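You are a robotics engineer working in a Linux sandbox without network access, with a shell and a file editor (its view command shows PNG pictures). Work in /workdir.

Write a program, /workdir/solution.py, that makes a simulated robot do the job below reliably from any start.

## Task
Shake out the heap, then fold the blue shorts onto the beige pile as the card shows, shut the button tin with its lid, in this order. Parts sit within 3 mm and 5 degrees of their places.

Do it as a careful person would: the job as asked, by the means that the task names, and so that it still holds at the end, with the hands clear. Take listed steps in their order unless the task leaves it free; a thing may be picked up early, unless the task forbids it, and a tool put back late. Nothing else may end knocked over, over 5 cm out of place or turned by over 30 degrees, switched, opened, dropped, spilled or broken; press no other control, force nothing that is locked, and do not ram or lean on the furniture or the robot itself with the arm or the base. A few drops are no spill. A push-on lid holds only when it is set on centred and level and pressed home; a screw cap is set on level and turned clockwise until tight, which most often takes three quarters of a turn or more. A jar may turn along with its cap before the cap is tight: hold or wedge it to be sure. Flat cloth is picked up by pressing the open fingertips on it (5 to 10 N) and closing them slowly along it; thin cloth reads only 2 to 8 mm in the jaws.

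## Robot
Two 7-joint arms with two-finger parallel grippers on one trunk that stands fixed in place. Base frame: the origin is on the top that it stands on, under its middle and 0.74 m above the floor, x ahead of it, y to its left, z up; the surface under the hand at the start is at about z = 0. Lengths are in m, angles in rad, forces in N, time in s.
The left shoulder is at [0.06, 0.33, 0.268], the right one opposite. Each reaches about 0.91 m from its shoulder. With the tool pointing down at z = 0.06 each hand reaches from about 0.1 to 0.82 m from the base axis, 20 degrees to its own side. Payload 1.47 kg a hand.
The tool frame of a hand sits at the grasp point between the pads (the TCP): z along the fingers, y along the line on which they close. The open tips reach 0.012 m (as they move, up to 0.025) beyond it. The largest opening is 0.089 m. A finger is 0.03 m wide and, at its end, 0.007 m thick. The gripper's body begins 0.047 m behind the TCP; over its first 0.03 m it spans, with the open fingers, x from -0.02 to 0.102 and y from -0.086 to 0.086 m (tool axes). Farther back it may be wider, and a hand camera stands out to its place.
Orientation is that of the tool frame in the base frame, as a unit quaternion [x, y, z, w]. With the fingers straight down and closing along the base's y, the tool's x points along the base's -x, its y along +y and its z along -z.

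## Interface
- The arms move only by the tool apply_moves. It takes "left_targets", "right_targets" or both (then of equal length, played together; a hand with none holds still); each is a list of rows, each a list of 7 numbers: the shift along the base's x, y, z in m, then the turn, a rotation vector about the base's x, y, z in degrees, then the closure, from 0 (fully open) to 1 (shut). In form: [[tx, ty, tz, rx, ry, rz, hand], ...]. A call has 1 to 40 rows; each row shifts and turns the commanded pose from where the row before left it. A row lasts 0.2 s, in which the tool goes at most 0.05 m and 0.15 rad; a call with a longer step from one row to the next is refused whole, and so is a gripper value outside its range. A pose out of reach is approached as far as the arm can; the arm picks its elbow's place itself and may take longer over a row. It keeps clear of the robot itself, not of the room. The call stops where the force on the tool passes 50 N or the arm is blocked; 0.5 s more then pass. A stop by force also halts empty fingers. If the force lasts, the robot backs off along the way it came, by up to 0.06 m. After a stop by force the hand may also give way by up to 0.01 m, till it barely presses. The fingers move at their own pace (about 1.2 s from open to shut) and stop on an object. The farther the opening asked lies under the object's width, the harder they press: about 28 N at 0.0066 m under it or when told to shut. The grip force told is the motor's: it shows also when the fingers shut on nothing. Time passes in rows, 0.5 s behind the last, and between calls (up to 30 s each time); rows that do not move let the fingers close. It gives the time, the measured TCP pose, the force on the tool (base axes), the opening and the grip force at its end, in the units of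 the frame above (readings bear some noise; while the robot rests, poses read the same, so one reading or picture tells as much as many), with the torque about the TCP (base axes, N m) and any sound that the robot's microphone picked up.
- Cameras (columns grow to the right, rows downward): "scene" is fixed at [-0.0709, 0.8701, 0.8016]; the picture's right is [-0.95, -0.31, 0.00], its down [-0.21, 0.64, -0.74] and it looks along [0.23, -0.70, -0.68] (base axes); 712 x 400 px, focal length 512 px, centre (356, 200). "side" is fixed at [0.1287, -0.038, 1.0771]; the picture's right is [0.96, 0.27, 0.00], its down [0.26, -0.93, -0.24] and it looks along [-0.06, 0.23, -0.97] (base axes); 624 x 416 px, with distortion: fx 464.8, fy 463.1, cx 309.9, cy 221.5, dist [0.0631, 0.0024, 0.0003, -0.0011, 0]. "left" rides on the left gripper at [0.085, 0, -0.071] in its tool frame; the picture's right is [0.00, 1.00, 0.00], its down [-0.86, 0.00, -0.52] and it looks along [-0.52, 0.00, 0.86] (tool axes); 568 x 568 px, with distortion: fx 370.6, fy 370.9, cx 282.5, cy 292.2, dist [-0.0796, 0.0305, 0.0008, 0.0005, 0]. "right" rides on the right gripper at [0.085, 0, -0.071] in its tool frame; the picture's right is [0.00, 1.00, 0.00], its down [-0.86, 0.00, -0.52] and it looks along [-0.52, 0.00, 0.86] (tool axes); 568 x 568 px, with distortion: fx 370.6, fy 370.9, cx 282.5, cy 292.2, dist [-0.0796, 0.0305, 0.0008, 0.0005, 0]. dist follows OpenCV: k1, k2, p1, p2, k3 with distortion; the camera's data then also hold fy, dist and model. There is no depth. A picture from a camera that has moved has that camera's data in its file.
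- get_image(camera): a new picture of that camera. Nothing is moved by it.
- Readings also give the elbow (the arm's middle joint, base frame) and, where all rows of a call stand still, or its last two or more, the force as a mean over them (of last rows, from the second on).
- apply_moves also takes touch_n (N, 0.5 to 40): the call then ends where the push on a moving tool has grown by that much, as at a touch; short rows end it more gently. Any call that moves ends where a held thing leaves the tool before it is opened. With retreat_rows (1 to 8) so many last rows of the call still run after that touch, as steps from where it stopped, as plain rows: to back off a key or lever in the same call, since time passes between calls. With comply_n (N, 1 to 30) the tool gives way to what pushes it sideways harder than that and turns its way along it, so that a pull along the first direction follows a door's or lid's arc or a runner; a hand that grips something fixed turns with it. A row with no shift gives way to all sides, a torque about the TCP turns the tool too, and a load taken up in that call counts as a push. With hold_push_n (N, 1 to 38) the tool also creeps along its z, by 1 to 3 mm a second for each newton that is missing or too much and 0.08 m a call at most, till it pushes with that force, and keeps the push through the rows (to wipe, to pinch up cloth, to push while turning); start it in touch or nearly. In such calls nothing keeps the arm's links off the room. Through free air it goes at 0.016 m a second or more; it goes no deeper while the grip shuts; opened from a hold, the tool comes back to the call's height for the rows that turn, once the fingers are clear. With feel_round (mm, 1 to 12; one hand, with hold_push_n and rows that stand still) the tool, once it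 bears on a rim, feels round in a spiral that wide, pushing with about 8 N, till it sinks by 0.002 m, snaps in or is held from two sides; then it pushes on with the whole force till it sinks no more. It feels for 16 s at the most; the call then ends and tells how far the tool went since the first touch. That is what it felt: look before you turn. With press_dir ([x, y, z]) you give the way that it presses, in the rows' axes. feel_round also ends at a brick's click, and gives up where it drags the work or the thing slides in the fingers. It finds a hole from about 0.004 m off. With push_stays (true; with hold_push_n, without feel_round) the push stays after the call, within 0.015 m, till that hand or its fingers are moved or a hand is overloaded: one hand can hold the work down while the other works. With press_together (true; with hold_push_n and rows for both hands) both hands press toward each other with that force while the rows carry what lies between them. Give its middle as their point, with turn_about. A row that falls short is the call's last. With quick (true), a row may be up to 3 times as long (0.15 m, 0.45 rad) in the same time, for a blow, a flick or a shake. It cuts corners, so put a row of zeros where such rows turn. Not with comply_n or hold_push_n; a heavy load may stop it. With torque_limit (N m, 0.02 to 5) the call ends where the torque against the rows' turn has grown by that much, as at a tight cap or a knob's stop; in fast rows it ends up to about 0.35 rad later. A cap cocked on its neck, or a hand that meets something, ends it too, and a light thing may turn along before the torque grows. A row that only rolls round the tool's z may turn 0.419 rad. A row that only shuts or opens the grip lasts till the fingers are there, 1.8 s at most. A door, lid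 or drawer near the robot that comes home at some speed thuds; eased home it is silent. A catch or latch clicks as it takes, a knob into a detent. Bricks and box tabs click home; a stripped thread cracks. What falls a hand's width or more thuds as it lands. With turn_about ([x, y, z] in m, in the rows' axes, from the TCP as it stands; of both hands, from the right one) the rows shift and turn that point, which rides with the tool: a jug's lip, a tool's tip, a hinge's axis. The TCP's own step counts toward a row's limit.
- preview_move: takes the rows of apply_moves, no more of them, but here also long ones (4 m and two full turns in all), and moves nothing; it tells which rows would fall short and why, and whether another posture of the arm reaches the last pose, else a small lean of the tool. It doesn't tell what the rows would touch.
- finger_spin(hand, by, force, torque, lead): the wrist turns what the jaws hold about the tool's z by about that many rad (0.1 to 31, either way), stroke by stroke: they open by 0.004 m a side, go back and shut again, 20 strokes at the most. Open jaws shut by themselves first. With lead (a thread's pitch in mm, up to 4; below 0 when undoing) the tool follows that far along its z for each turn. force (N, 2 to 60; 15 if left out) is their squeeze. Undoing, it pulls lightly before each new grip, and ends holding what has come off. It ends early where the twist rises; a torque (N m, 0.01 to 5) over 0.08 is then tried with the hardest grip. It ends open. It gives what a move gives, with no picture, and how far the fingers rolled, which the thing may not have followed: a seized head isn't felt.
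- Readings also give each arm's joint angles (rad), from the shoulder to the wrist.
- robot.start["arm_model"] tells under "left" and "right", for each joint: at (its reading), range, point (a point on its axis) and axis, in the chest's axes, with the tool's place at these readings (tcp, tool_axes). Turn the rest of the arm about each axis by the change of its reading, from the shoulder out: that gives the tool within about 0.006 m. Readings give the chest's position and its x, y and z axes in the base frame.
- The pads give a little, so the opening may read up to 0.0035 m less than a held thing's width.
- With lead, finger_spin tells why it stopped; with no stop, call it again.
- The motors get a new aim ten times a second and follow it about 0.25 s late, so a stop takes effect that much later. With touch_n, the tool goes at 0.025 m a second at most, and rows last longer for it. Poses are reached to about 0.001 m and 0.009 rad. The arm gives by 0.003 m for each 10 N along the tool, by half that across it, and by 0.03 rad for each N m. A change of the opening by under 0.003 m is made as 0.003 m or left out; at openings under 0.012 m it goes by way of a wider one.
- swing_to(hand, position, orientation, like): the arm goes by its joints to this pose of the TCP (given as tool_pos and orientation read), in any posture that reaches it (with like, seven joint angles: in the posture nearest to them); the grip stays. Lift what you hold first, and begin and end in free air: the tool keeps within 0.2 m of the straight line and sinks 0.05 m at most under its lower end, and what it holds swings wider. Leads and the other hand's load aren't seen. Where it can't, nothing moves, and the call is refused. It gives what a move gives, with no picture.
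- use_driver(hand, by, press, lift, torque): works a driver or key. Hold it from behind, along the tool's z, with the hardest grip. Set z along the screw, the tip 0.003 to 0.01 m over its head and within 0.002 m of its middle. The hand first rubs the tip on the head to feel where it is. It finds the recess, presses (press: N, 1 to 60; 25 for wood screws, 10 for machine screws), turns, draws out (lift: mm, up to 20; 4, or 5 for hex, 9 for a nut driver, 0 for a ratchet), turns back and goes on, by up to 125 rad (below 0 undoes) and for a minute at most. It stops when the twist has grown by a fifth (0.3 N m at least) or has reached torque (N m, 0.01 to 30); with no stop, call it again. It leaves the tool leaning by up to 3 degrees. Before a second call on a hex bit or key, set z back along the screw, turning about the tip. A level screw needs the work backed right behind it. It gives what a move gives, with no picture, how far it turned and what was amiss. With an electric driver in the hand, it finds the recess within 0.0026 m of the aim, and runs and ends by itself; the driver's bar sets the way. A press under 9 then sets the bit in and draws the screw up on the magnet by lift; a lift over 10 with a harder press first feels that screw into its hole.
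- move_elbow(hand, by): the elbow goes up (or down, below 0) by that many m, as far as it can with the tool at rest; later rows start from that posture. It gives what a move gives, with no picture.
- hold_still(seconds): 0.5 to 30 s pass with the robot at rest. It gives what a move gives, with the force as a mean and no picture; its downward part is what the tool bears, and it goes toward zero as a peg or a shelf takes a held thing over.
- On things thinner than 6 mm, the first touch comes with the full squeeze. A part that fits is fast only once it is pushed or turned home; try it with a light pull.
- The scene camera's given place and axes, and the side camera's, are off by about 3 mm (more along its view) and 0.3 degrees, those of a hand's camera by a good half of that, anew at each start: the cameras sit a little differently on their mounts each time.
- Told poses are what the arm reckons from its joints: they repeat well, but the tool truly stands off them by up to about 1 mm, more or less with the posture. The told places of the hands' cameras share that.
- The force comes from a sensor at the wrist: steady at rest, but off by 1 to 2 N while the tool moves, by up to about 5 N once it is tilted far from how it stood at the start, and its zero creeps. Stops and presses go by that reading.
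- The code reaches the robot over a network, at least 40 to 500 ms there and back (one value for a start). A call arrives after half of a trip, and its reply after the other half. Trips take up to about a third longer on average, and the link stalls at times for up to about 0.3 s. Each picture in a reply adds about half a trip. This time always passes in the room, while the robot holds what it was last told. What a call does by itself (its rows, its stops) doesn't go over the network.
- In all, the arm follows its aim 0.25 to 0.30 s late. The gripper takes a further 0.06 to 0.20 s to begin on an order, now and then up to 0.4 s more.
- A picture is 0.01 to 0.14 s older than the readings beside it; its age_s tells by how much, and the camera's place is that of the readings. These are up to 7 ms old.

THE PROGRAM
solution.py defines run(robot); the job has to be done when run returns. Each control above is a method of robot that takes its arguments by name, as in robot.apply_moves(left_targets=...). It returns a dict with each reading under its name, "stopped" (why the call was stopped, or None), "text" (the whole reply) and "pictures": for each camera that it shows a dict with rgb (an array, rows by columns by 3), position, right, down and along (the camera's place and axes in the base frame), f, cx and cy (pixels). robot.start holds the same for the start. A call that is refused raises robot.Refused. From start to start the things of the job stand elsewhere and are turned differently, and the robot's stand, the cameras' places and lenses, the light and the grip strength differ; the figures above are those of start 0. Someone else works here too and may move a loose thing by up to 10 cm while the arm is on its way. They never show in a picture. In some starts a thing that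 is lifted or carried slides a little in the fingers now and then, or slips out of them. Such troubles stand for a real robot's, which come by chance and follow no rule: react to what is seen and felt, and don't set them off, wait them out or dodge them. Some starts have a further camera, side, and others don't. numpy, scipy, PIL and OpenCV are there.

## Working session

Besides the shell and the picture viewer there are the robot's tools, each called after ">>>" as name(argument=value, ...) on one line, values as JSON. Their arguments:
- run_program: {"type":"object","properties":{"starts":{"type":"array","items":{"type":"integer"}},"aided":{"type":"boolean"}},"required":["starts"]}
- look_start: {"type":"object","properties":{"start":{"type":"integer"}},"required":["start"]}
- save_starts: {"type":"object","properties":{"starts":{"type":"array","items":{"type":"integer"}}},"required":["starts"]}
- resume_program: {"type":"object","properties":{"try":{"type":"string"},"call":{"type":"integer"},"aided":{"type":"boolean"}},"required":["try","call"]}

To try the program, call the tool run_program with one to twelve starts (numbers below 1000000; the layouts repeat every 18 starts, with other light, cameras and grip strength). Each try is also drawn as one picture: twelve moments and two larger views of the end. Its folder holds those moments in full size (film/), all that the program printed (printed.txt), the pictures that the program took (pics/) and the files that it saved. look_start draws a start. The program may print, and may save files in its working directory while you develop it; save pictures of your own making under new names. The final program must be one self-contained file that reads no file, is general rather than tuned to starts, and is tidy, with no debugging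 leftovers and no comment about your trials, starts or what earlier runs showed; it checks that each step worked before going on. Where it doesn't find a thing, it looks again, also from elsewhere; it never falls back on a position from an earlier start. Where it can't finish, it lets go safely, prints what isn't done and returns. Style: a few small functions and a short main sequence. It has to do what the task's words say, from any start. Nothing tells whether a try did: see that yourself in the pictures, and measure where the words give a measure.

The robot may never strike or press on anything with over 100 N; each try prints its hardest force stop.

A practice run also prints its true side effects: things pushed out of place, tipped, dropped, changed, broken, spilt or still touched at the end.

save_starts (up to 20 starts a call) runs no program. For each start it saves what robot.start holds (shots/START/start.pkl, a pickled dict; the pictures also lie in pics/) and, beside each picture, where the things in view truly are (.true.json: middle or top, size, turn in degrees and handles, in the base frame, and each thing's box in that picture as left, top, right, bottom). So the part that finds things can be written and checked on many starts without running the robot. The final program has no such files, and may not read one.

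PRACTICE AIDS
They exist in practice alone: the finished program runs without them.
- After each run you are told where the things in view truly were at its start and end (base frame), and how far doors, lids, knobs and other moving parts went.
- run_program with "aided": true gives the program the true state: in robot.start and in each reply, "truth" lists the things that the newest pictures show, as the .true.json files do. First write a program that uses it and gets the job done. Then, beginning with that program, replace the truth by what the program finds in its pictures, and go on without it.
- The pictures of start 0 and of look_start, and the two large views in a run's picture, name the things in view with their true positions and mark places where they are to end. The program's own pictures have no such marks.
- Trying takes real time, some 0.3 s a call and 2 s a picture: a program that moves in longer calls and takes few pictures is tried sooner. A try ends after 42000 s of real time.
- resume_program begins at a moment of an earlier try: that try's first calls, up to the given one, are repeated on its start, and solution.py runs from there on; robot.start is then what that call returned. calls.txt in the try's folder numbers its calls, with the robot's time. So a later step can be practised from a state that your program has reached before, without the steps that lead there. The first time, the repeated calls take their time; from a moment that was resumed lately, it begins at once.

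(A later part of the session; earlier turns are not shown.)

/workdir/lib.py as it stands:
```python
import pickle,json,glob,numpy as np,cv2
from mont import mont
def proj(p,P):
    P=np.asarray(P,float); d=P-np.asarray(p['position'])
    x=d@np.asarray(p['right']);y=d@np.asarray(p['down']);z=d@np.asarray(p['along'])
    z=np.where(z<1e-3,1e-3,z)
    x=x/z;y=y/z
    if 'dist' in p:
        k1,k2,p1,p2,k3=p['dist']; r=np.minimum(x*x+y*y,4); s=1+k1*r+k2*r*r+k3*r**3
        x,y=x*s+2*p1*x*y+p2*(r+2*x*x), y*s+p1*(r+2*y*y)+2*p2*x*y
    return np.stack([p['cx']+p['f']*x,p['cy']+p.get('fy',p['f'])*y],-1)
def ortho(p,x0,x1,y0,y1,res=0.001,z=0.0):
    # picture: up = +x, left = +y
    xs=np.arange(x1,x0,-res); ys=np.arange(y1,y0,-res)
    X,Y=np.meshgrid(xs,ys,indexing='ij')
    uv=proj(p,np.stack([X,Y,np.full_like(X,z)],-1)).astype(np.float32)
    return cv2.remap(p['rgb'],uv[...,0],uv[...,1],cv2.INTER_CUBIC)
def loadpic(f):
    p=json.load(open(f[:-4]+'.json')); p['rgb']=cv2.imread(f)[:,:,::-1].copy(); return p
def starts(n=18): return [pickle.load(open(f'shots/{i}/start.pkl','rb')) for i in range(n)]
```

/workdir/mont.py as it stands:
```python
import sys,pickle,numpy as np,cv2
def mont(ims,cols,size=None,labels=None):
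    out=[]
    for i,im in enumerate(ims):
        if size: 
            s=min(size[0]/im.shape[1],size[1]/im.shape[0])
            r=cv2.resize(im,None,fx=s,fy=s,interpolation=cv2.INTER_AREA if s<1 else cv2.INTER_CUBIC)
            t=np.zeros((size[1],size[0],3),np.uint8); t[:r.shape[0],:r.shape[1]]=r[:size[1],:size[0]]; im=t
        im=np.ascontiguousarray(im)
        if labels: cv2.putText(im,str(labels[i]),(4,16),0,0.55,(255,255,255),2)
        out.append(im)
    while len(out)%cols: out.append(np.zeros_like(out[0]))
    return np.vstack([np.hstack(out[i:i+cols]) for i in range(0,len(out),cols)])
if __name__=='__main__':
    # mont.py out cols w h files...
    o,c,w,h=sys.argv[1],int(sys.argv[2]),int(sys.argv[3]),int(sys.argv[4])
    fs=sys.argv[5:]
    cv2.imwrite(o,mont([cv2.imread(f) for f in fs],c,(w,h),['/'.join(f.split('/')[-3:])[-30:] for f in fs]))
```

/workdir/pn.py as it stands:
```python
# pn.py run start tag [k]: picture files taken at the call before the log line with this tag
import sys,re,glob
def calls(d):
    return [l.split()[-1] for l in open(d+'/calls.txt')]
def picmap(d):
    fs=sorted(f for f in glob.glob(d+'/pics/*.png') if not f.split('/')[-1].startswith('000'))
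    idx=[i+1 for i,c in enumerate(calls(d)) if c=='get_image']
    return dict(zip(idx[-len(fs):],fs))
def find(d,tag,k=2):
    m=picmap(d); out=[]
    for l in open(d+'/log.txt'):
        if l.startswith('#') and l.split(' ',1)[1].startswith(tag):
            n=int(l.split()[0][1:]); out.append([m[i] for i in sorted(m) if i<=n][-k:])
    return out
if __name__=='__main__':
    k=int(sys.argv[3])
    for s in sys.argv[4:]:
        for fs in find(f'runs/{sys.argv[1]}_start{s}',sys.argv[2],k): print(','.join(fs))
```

View /workdir/v/a.png

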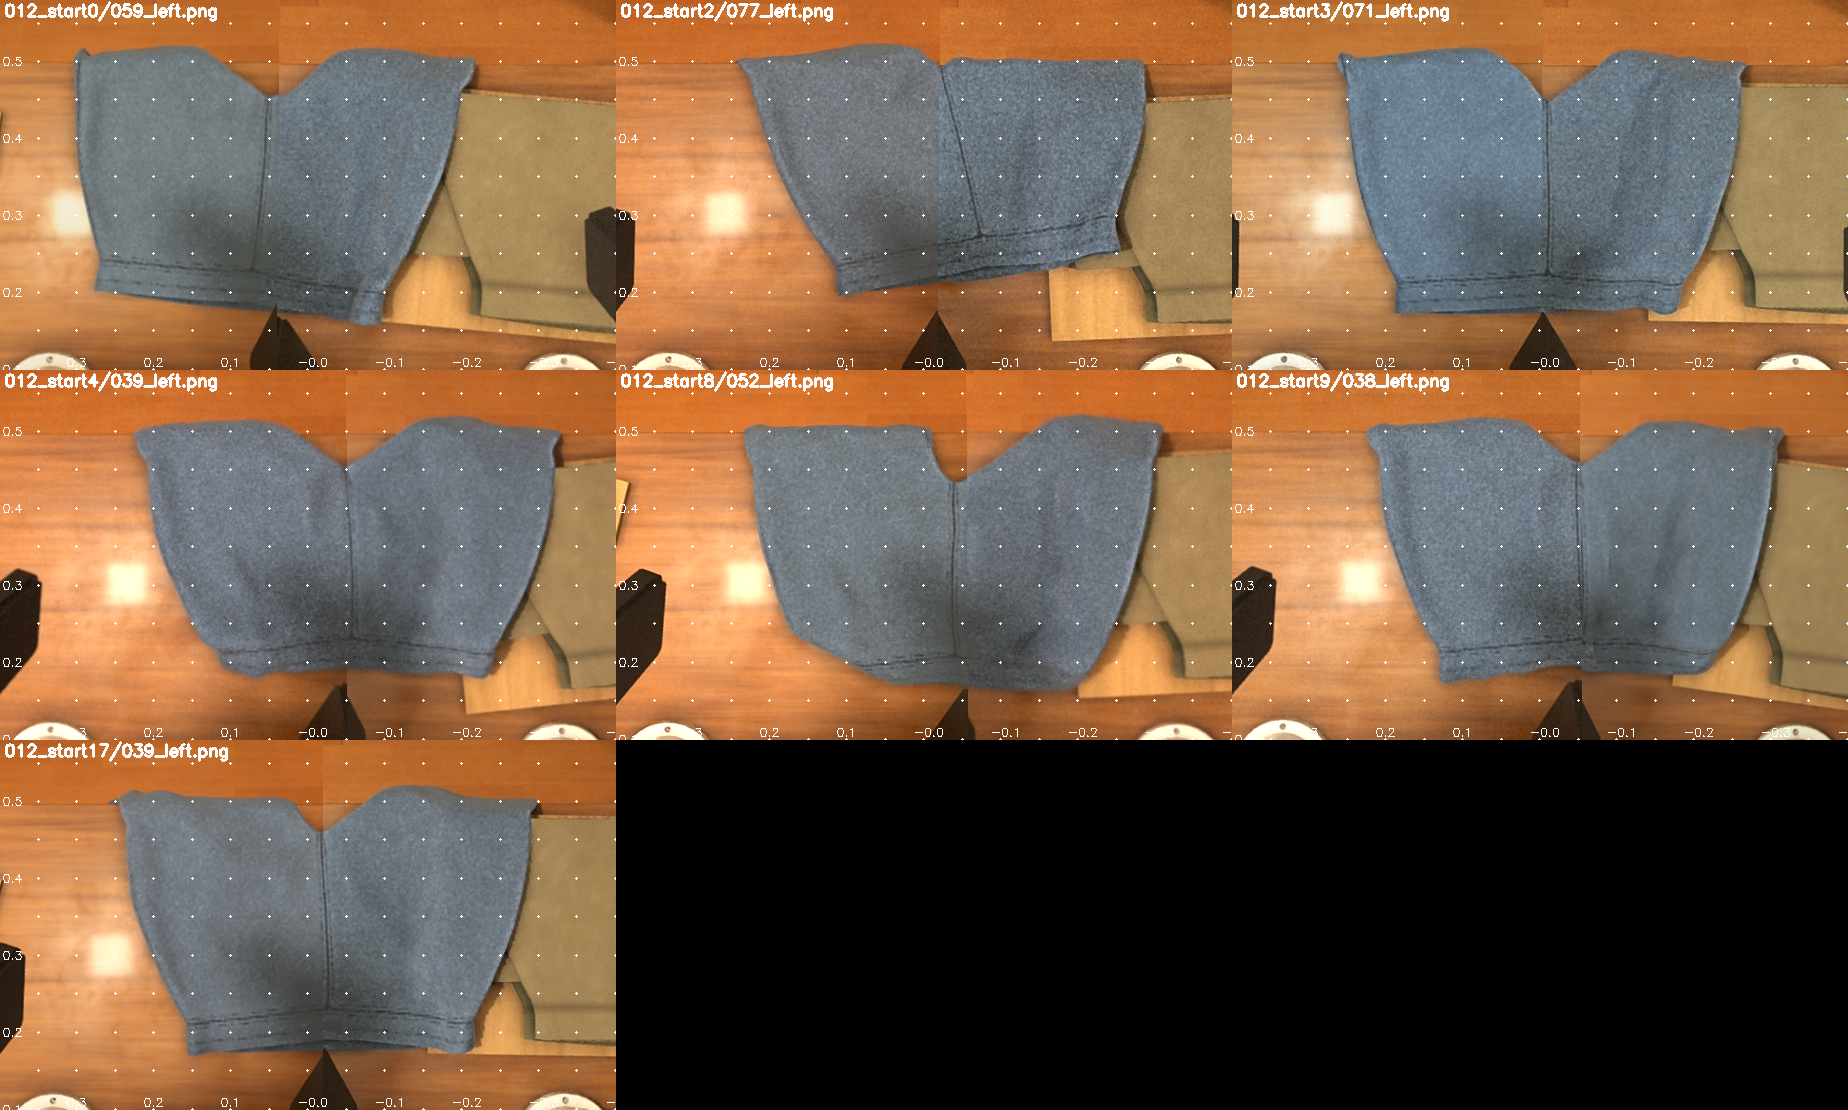

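```bash
cd /workdir; fs=""; for s in 2 3 4 9 17; do for t in spread "laid held"; do fs="$fs $(python3 - <<E
from pn import *
for f in find('runs/012_start$s','$t',2)[0]:
    if 'scene' in f: print(f)
E
)"; done; done; python3 mont.py v/a.png 3 660 380 $fs
```

```text
(no output)
```

View /workdir/v/a.png

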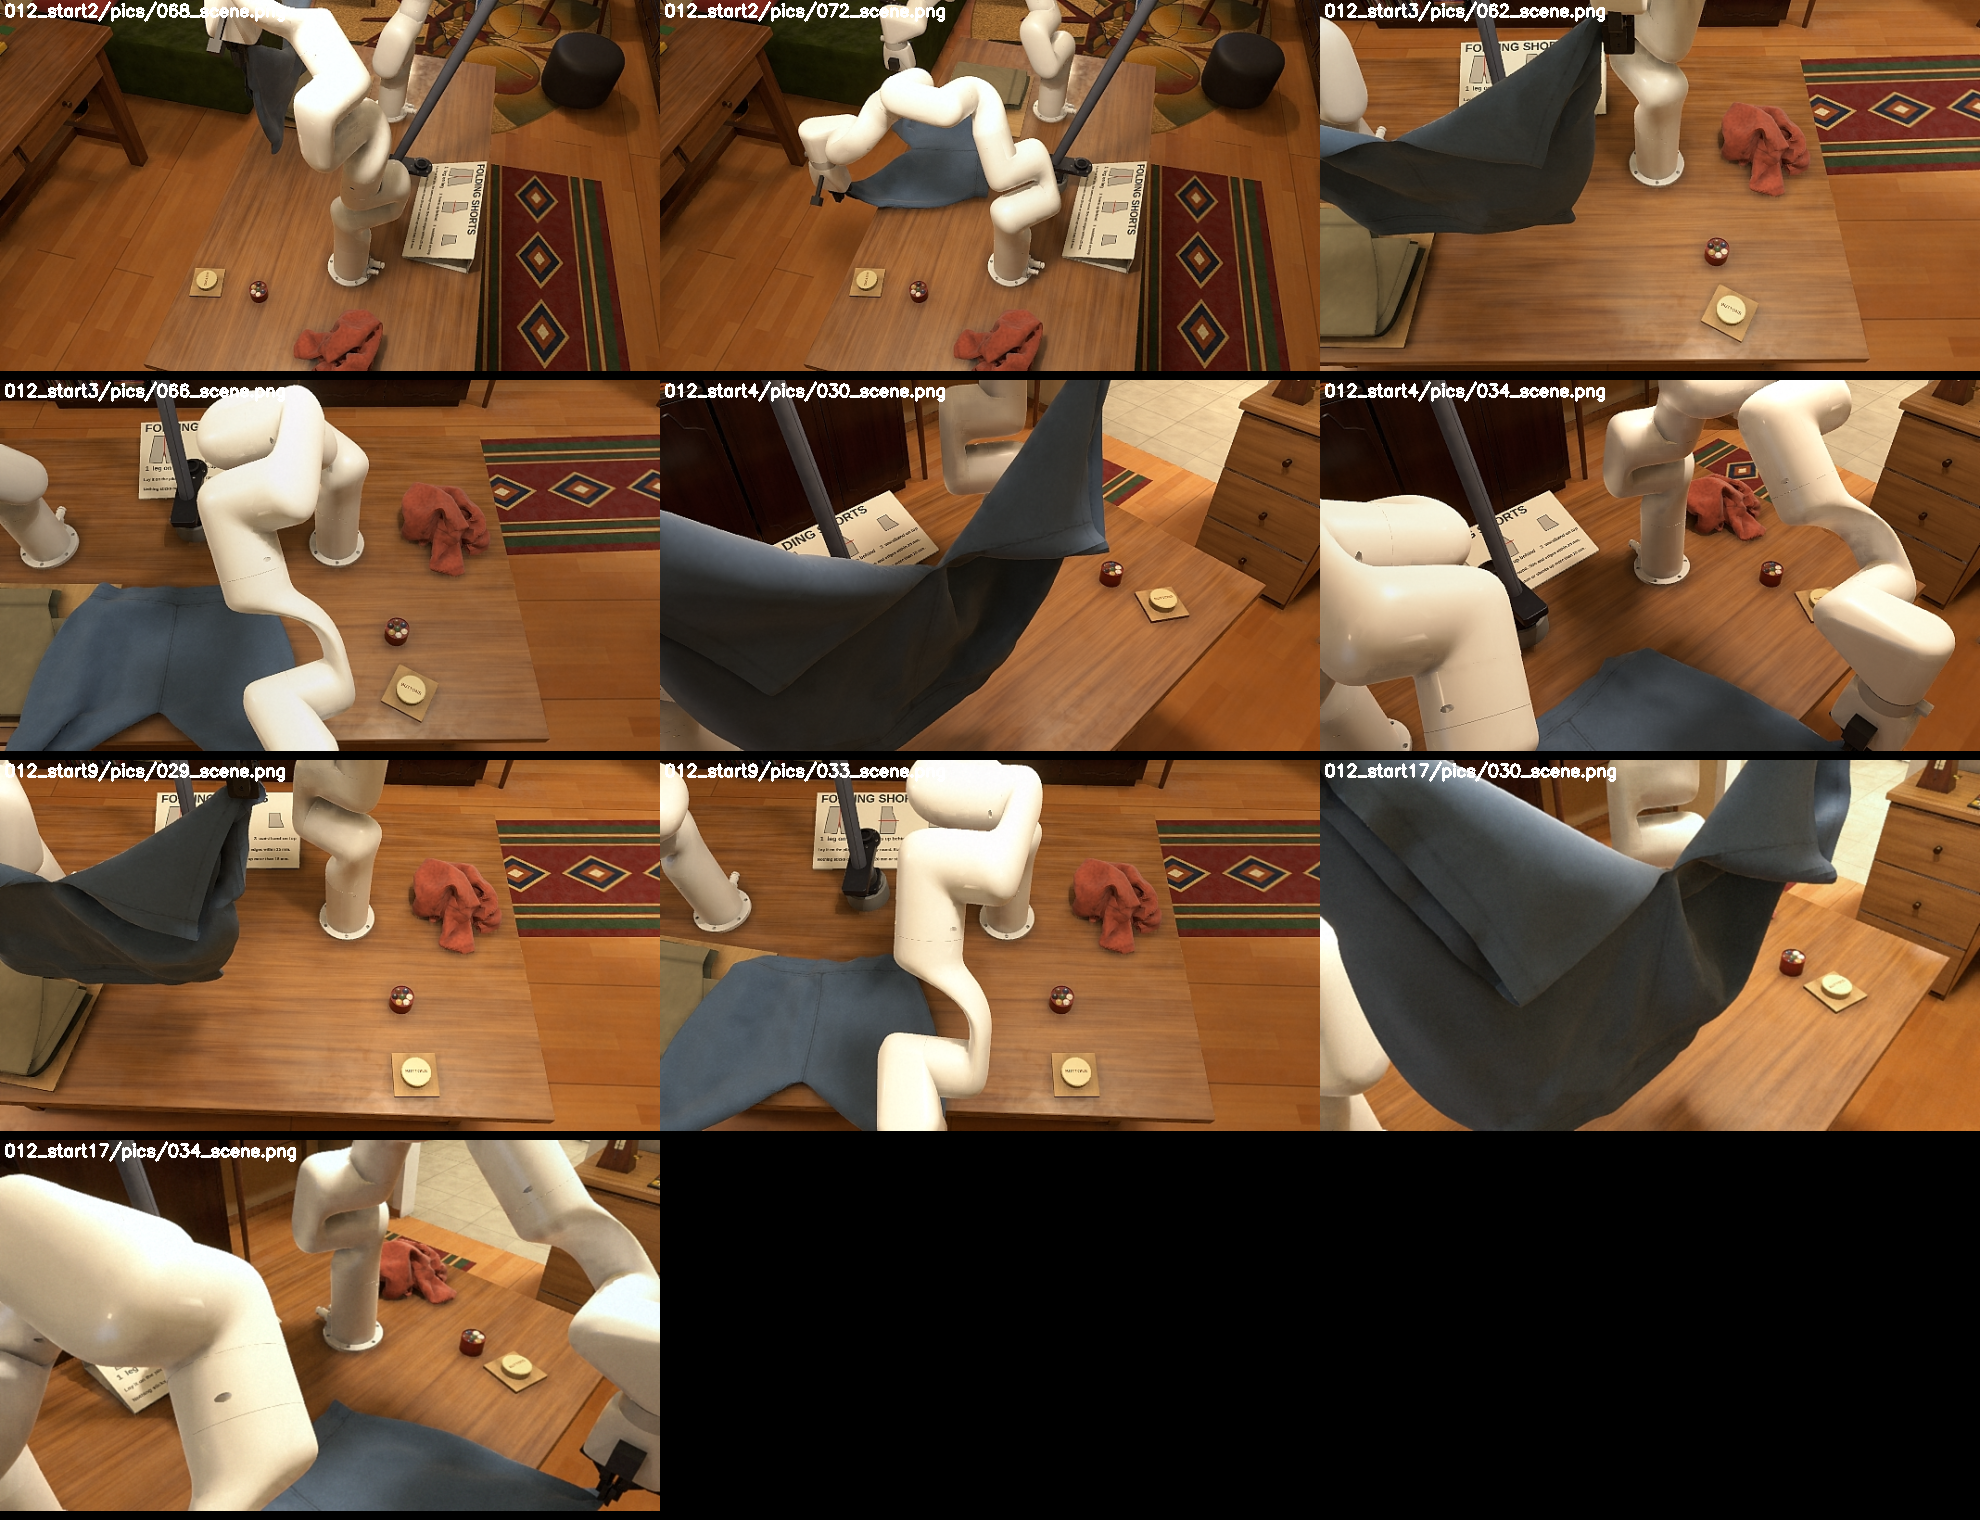

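```bash
cd /workdir; python3 dual.py 0.15,0.55,-0.08,0.36 0.0007 3 $(python3 pn.py 012 doubled 2 0 2 3 8 9) runs/012_start17/pics/$(ls runs/012_start17/pics | grep side.png | sed -n 5p) 2>&1 | tail -1;  python3 dual.py 0.15,0.55,-0.08,0.36 0.0007 3 $(python3 pn.py 012 doubled 2 0 2 3 8 9)
```

```text
(no output)
```

View /workdir/v/a.png

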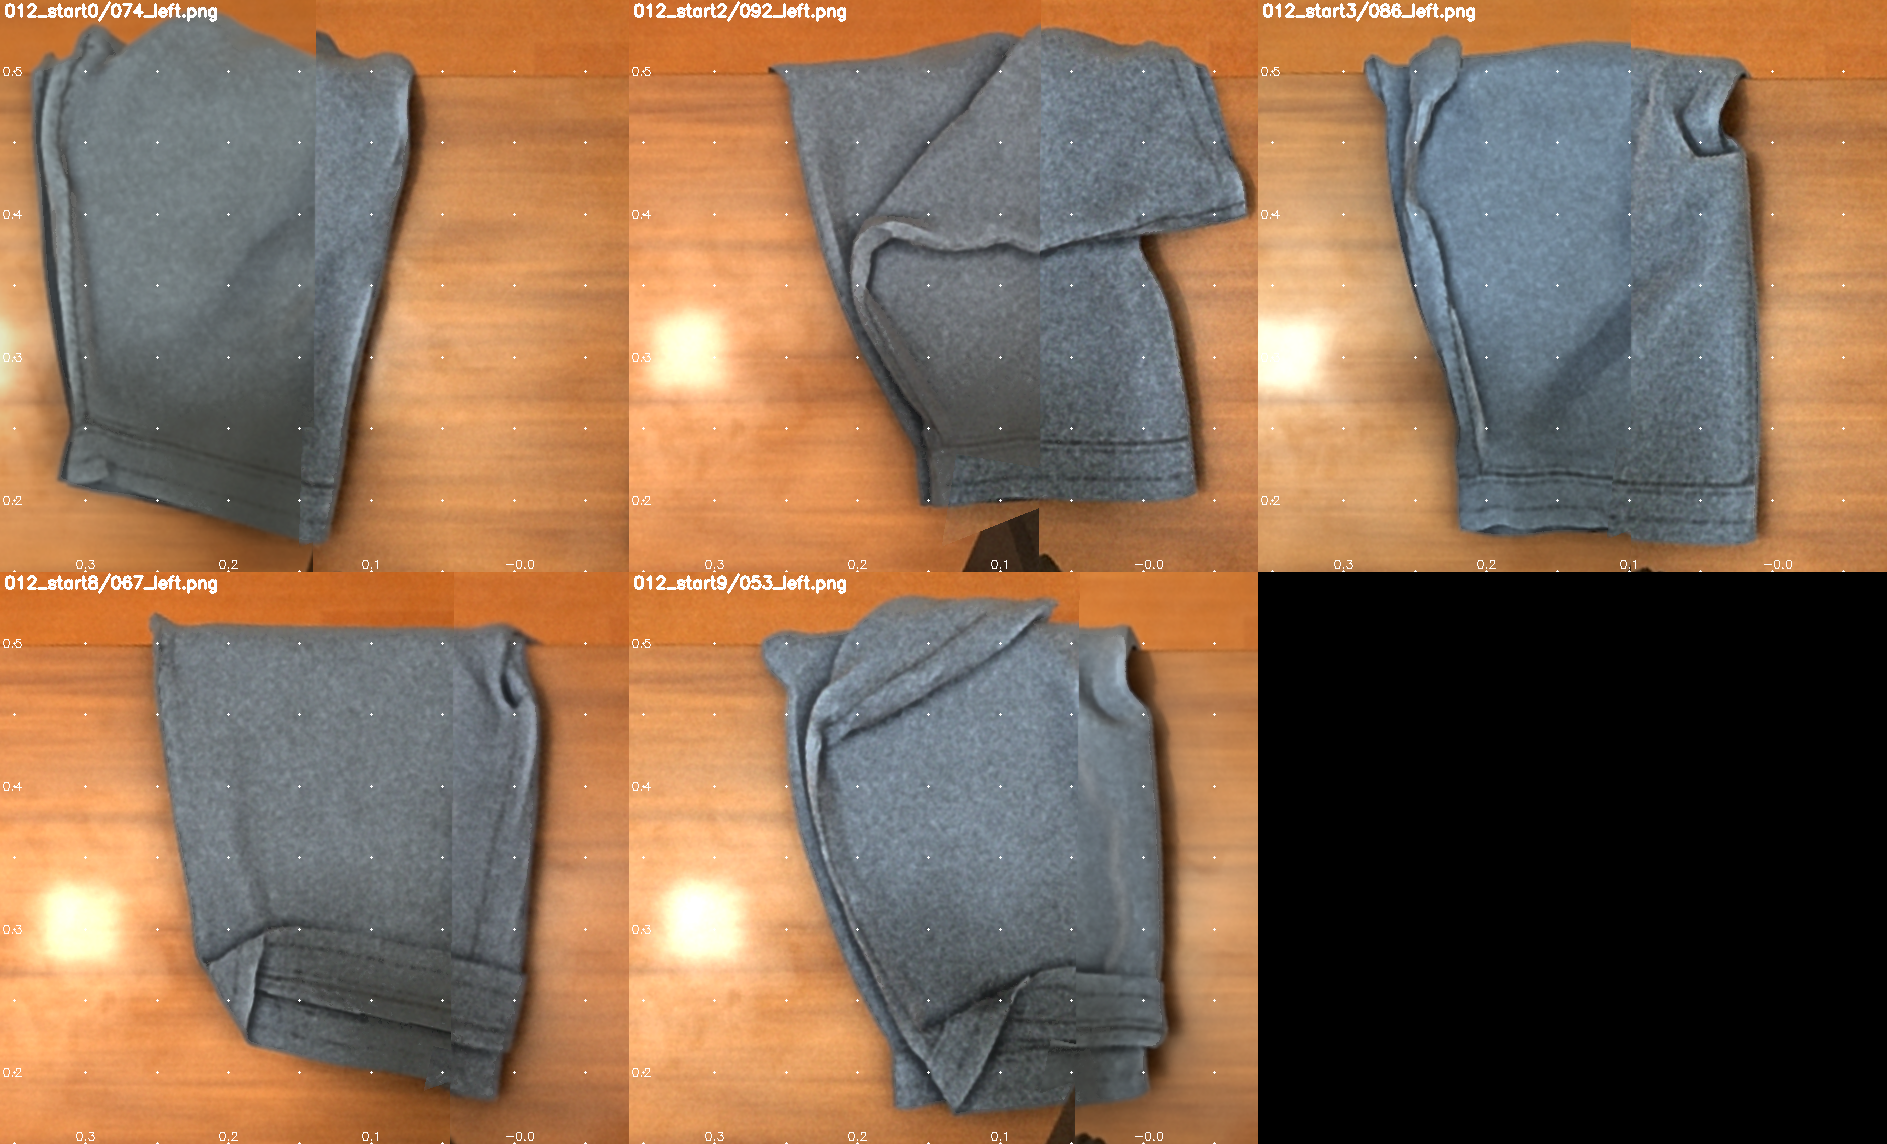

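```bash
cd /workdir; python3 - <<'E'
from lib import *
p=loadpic('runs/012_start3/pics/005_right.png') if glob.glob('runs/012_start3/pics/005_right.png') else None
print(sorted(glob.glob('runs/012_start3/pics/00*png')))
a=ortho(p,0.12,0.52,-0.52,-0.1,0.0006,0.04)[...,::-1]
q=loadpic('runs/012_start0/pics/089_side.png')
b=ortho(q,-0.33,-0.02,-0.1,0.3,0.00047,0.03)[...,::-1]
cv2.imwrite('v/a.png',mont([a.copy(),b.copy()],2,(860,680)))
E
ls v | head -50
```

```text
['runs/012_start3/pics/000_left.png', 'runs/012_start3/pics/000_right.png', 'runs/012_start3/pics/000_scene.png', 'runs/012_start3/pics/000_side.png', 'runs/012_start3/pics/005_right.png', 'runs/012_start3/pics/007_left.png', 'runs/012_start3/pics/008_right.png']
a.png
b.png
card.png
sc0.png
sc9.png
side.png
```

View /workdir/v/a.png

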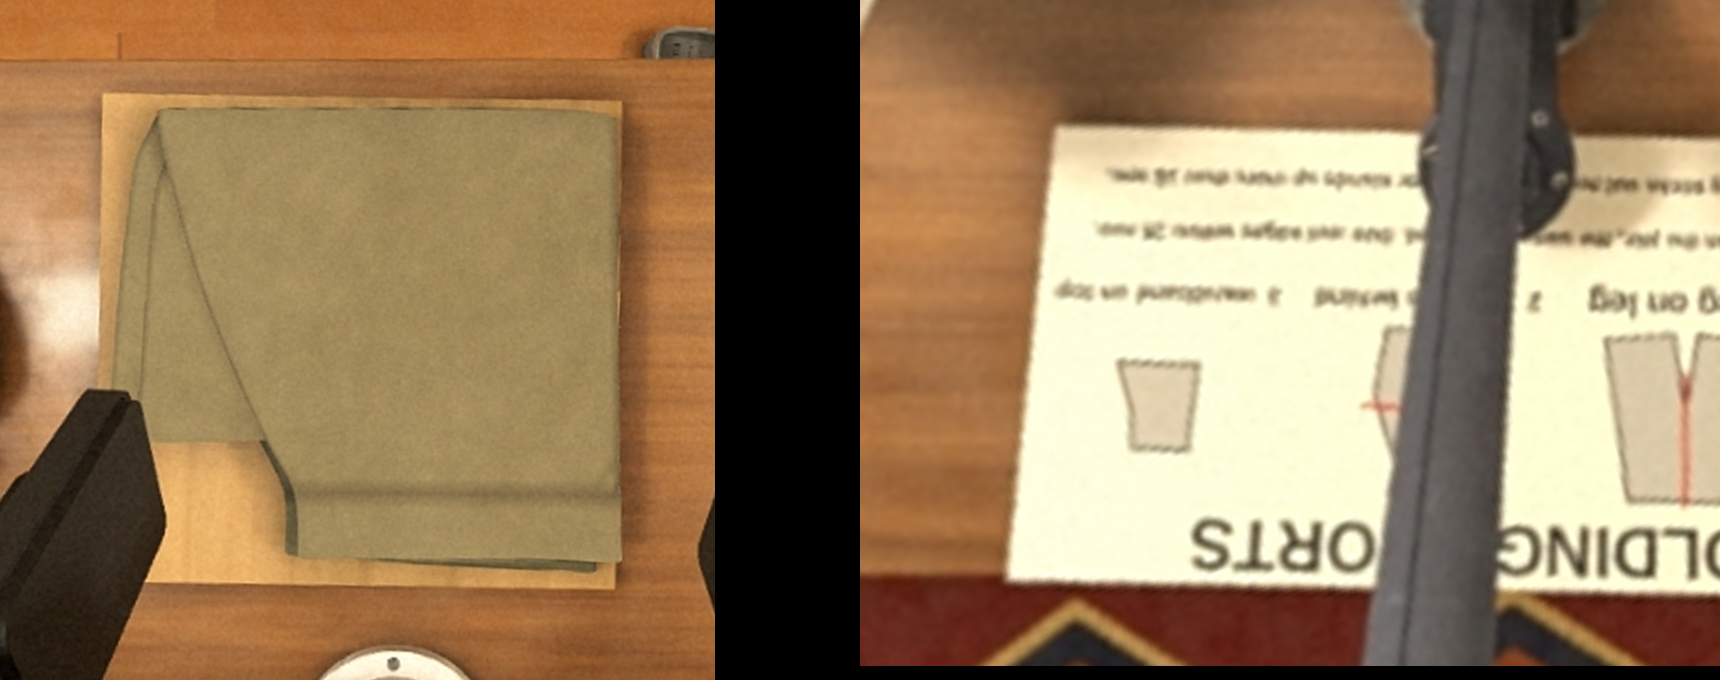

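```bash
cd /workdir; cat > hangs.py <<'E'
from pn import *
from lib import *
import re
def cases(run,starts):
    out=[]
    for s in starts:
        d=f'runs/{run}_start{s}'; m=picmap(d); holder=None
        for l in open(d+'/log.txt'):
            if not l.startswith('#'): continue
            n=int(l.split()[0][1:]); w=l.split()
            if w[1]=='hang':
                holder=w[2]; tcp=np.array(eval(w[3])); pics=[m[n-2],m[n]]
            if w[1]=='tip':
                T=np.array(eval(l.split('TRUE ')[1].split(' neck')[0])); neck=np.array(eval(l.split('neck ')[1].split()[0]))
                out.append(dict(s=s,n=n,holder=holder,tcp=tcp,files=pics+[m[n]],T=T,neck=neck,tip=np.array(eval(w[2]))))
    return out
if __name__=='__main__':
    C=cases('012',[0,1,2,3,4,5,6,8,9,11,13,17]); print(len(C))
    sel=eval(sys.argv[1]); ims=[];lab=[]
    for i in sel:
        c=C[i]
        for f in c['files']:
            p=loadpic(f); im=p['rgb'][...,::-1].copy()
            for k,t in enumerate(c['T']):
                u=proj(p,t).astype(int); cv2.circle(im,(int(u[0]),int(u[1])),5,[(0,0,255),(0,0,255),(0,255,0),(0,255,0)][k],2)
            ims.append(im[::-1,::-1]); lab.append(f"{i} s{c['s']} {c['holder'][0]}")
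    cv2.imwrite('v/a.png',mont(ims,6,(320,320),lab))
    for i,c in enumerate(C): print(i,c['s'],c['holder'],np.round(np.linalg.norm(c['T']-c['tcp'],axis=1),2),c['T'][:,2],c['tip'])
E
python3 hangs.py "[0,1,2,3,8,9,14,20]"
```

```text
20Traceback (most recent call last):
  File "/workdir/hangs.py", line 21, in <module>
    c=C[i]
      ~^^^
IndexError: list index out of range
```

View /workdir/v/a.png

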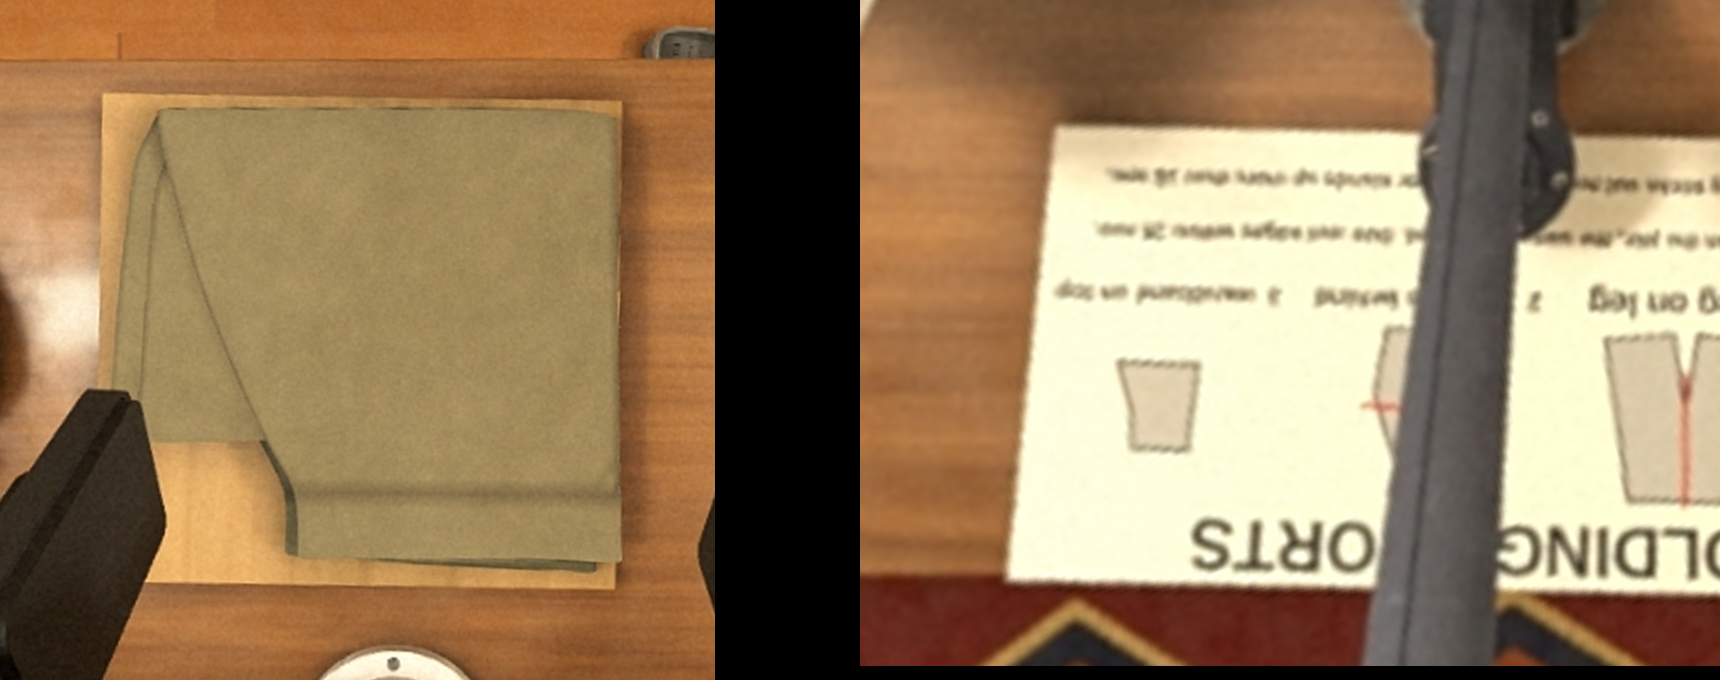

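```bash
cd /workdir; python3 hangs.py "[0,1,2,3,8,9,14,19]"
```

```text
20
0 0 right [0.23 0.56 0.44 0.16] [0.512 0.163 0.294 0.576] [ 0.356 -0.024  0.194]
1 0 left [0.64 0.03 0.41 0.61] [0.201 0.834 0.441 0.23 ] [0.375 0.166 0.238]
2 1 right [0.28 0.57 0.44 0.16] [0.567 0.269 0.404 0.701] [ 0.353 -0.205  0.238]
3 1 right [0.28 0.58 0.45 0.16] [0.565 0.258 0.403 0.703] [ 0.351 -0.205  0.242]
4 2 right [0.2  0.56 0.43 0.16] [0.528 0.152 0.29  0.567] [ 0.329 -0.147  0.17 ]
5 2 right [0.2  0.57 0.43 0.15] [0.594 0.211 0.355 0.64 ] [ 0.352 -0.09   0.238]
6 2 left [0.7  0.01 0.46 0.66] [0.152 0.845 0.404 0.189] [0.251 0.096 0.19 ]
7 3 right [0.21 0.57 0.44 0.15] [0.644 0.274 0.4   0.69 ] [ 0.348 -0.2    0.254]
8 3 right [0.21 0.58 0.44 0.15] [0.544 0.167 0.308 0.592] [ 0.423 -0.106  0.186]
9 3 left [0.67 0.02 0.46 0.64] [0.167 0.85  0.395 0.204] [0.33  0.082 0.182]
10 4 left [0.66 0.05 0.44 0.63] [0.184 0.798 0.409 0.213] [0.304 0.093 0.206]
11 5 right [0.29 0.59 0.44 0.15] [0.585 0.256 0.407 0.698] [ 0.356 -0.2    0.262]
12 5 right [0.28 0.59 0.43 0.15] [0.581 0.251 0.408 0.695] [ 0.215 -0.192  0.242]
13 6 right [0.27 0.57 0.44 0.16] [0.594 0.268 0.398 0.691] [ 0.349 -0.198  0.254]
14 6 right [0.27 0.59 0.44 0.16] [0.593 0.256 0.398 0.69 ] [ 0.275 -0.204  0.234]
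15 8 left [0.65 0.05 0.45 0.63] [0.19  0.798 0.404 0.214] [0.359 0.089 0.218]
16 8 left [0.67 0.05 0.45 0.64] [0.175 0.801 0.406 0.209] [0.389 0.084 0.206]
17 9 left [0.65 0.04 0.44 0.63] [0.2   0.821 0.411 0.219] [0.399 0.066 0.218]
18 11 left [0.67 0.05 0.46 0.65] [0.182 0.801 0.39  0.186] [0.403 0.171 0.208]
19 17 left [0.65 0.05 0.44 0.63] [0.195 0.796 0.408 0.215] [0.29  0.086 0.214]
```

View /workdir/v/a.png

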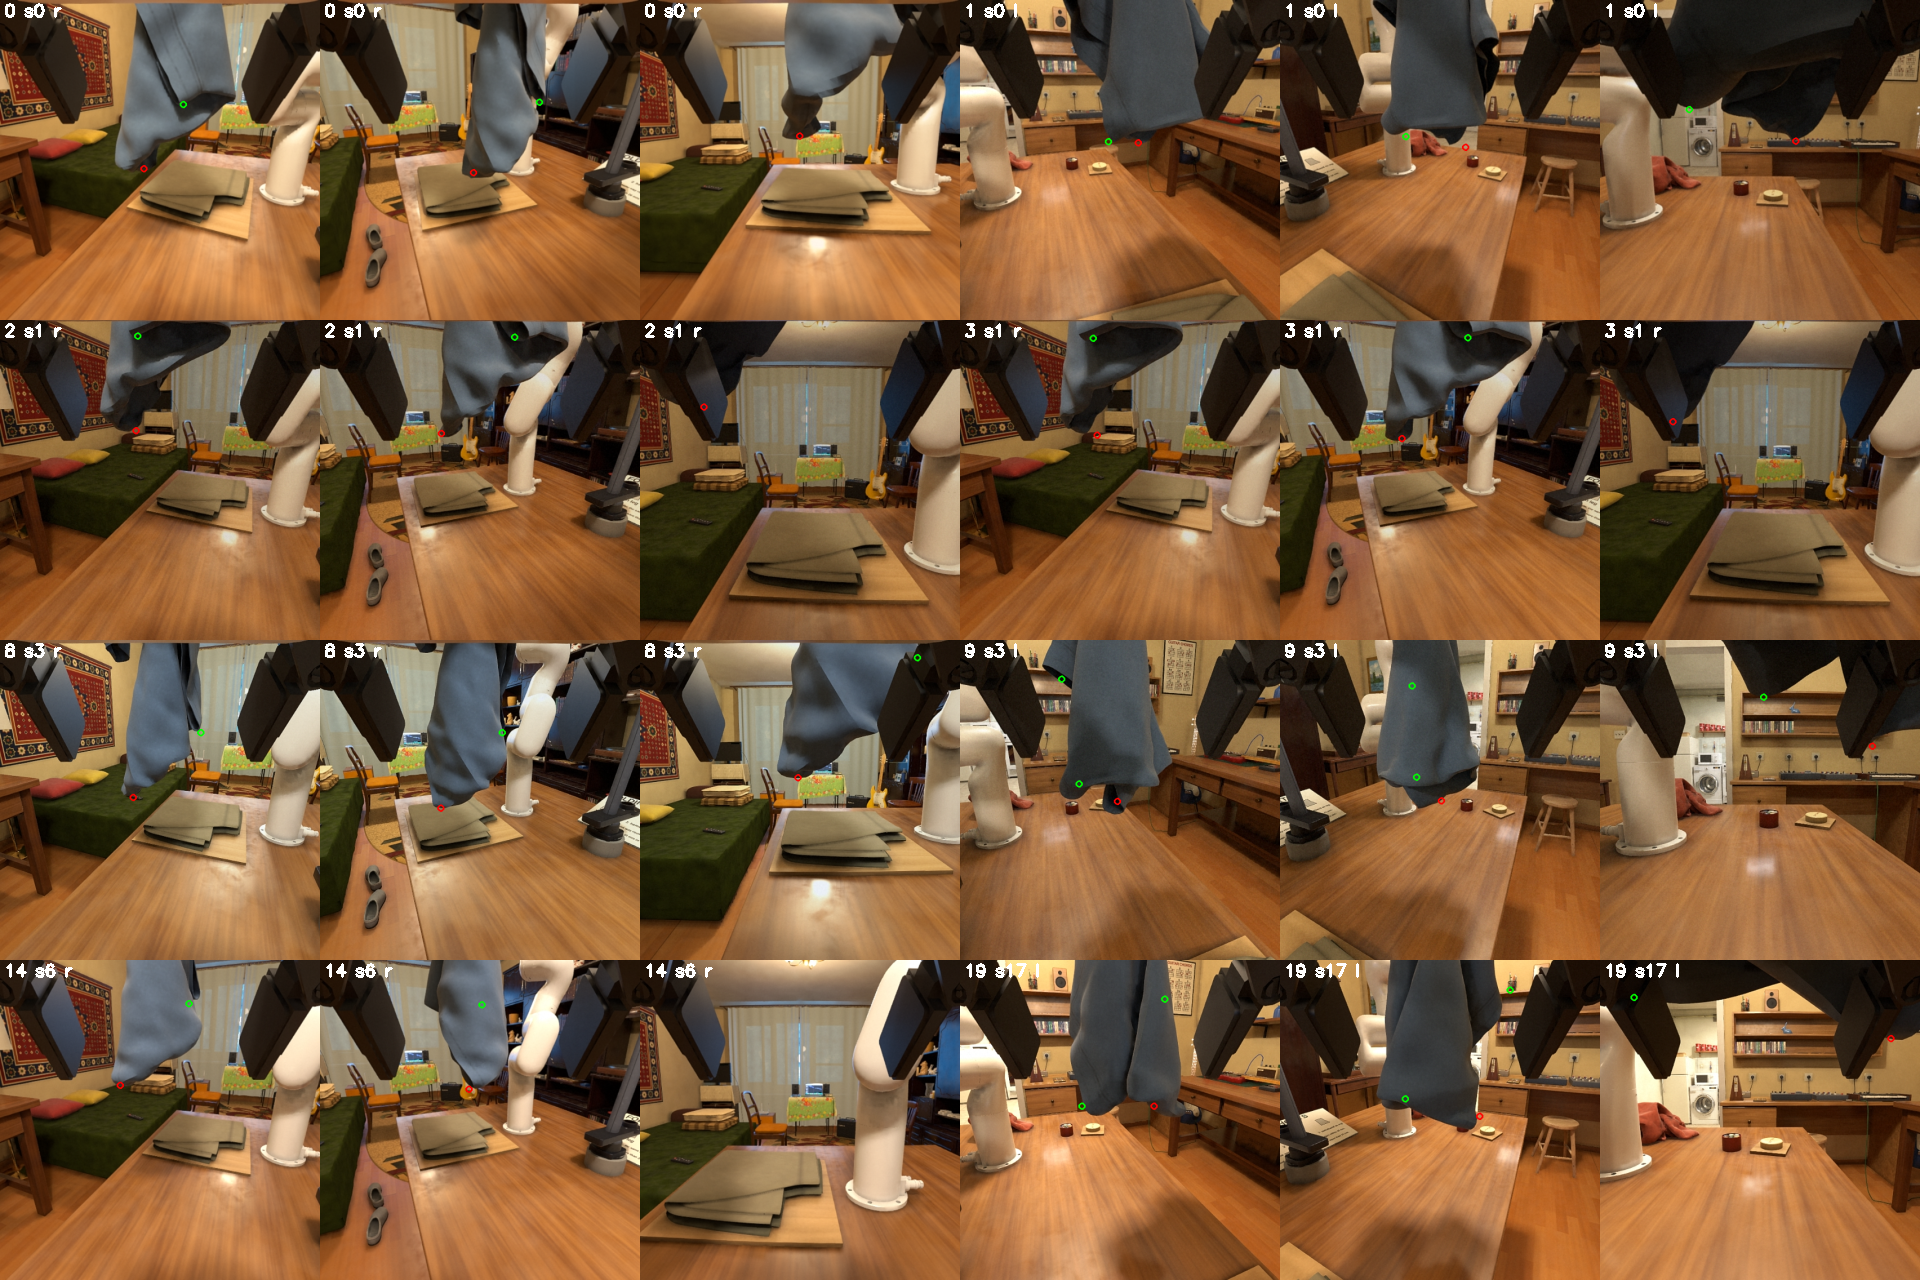

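```bash
cd /workdir; python3 - <<'E'
from hangs import *
C=cases('012',[0,1,2,3,4,5,6,8,9,11,13,17]); ims=[];lab=[]
for i in (1,6,9,10,15,16,17,18,19):
    c=C[i]
    for f in c['files'][:2]:
        p=loadpic(f); im=(255*(p['rgb'][...,::-1]/255.)**0.65).astype(np.uint8).copy()
        for k,t in enumerate(c['T']):
            u=proj(p,t).astype(int); cv2.circle(im,(int(u[0]),int(u[1])),3,[(0,0,255),(0,0,255),(0,255,0),(0,255,0)][k],1)
        ims.append(im[::-1,::-1][60:360,130:430]); lab.append(f"{i} s{c['s']}")
cv2.imwrite('v/a.png',mont(ims,6,(325,325),lab))
E
```

```text
(no output)
```

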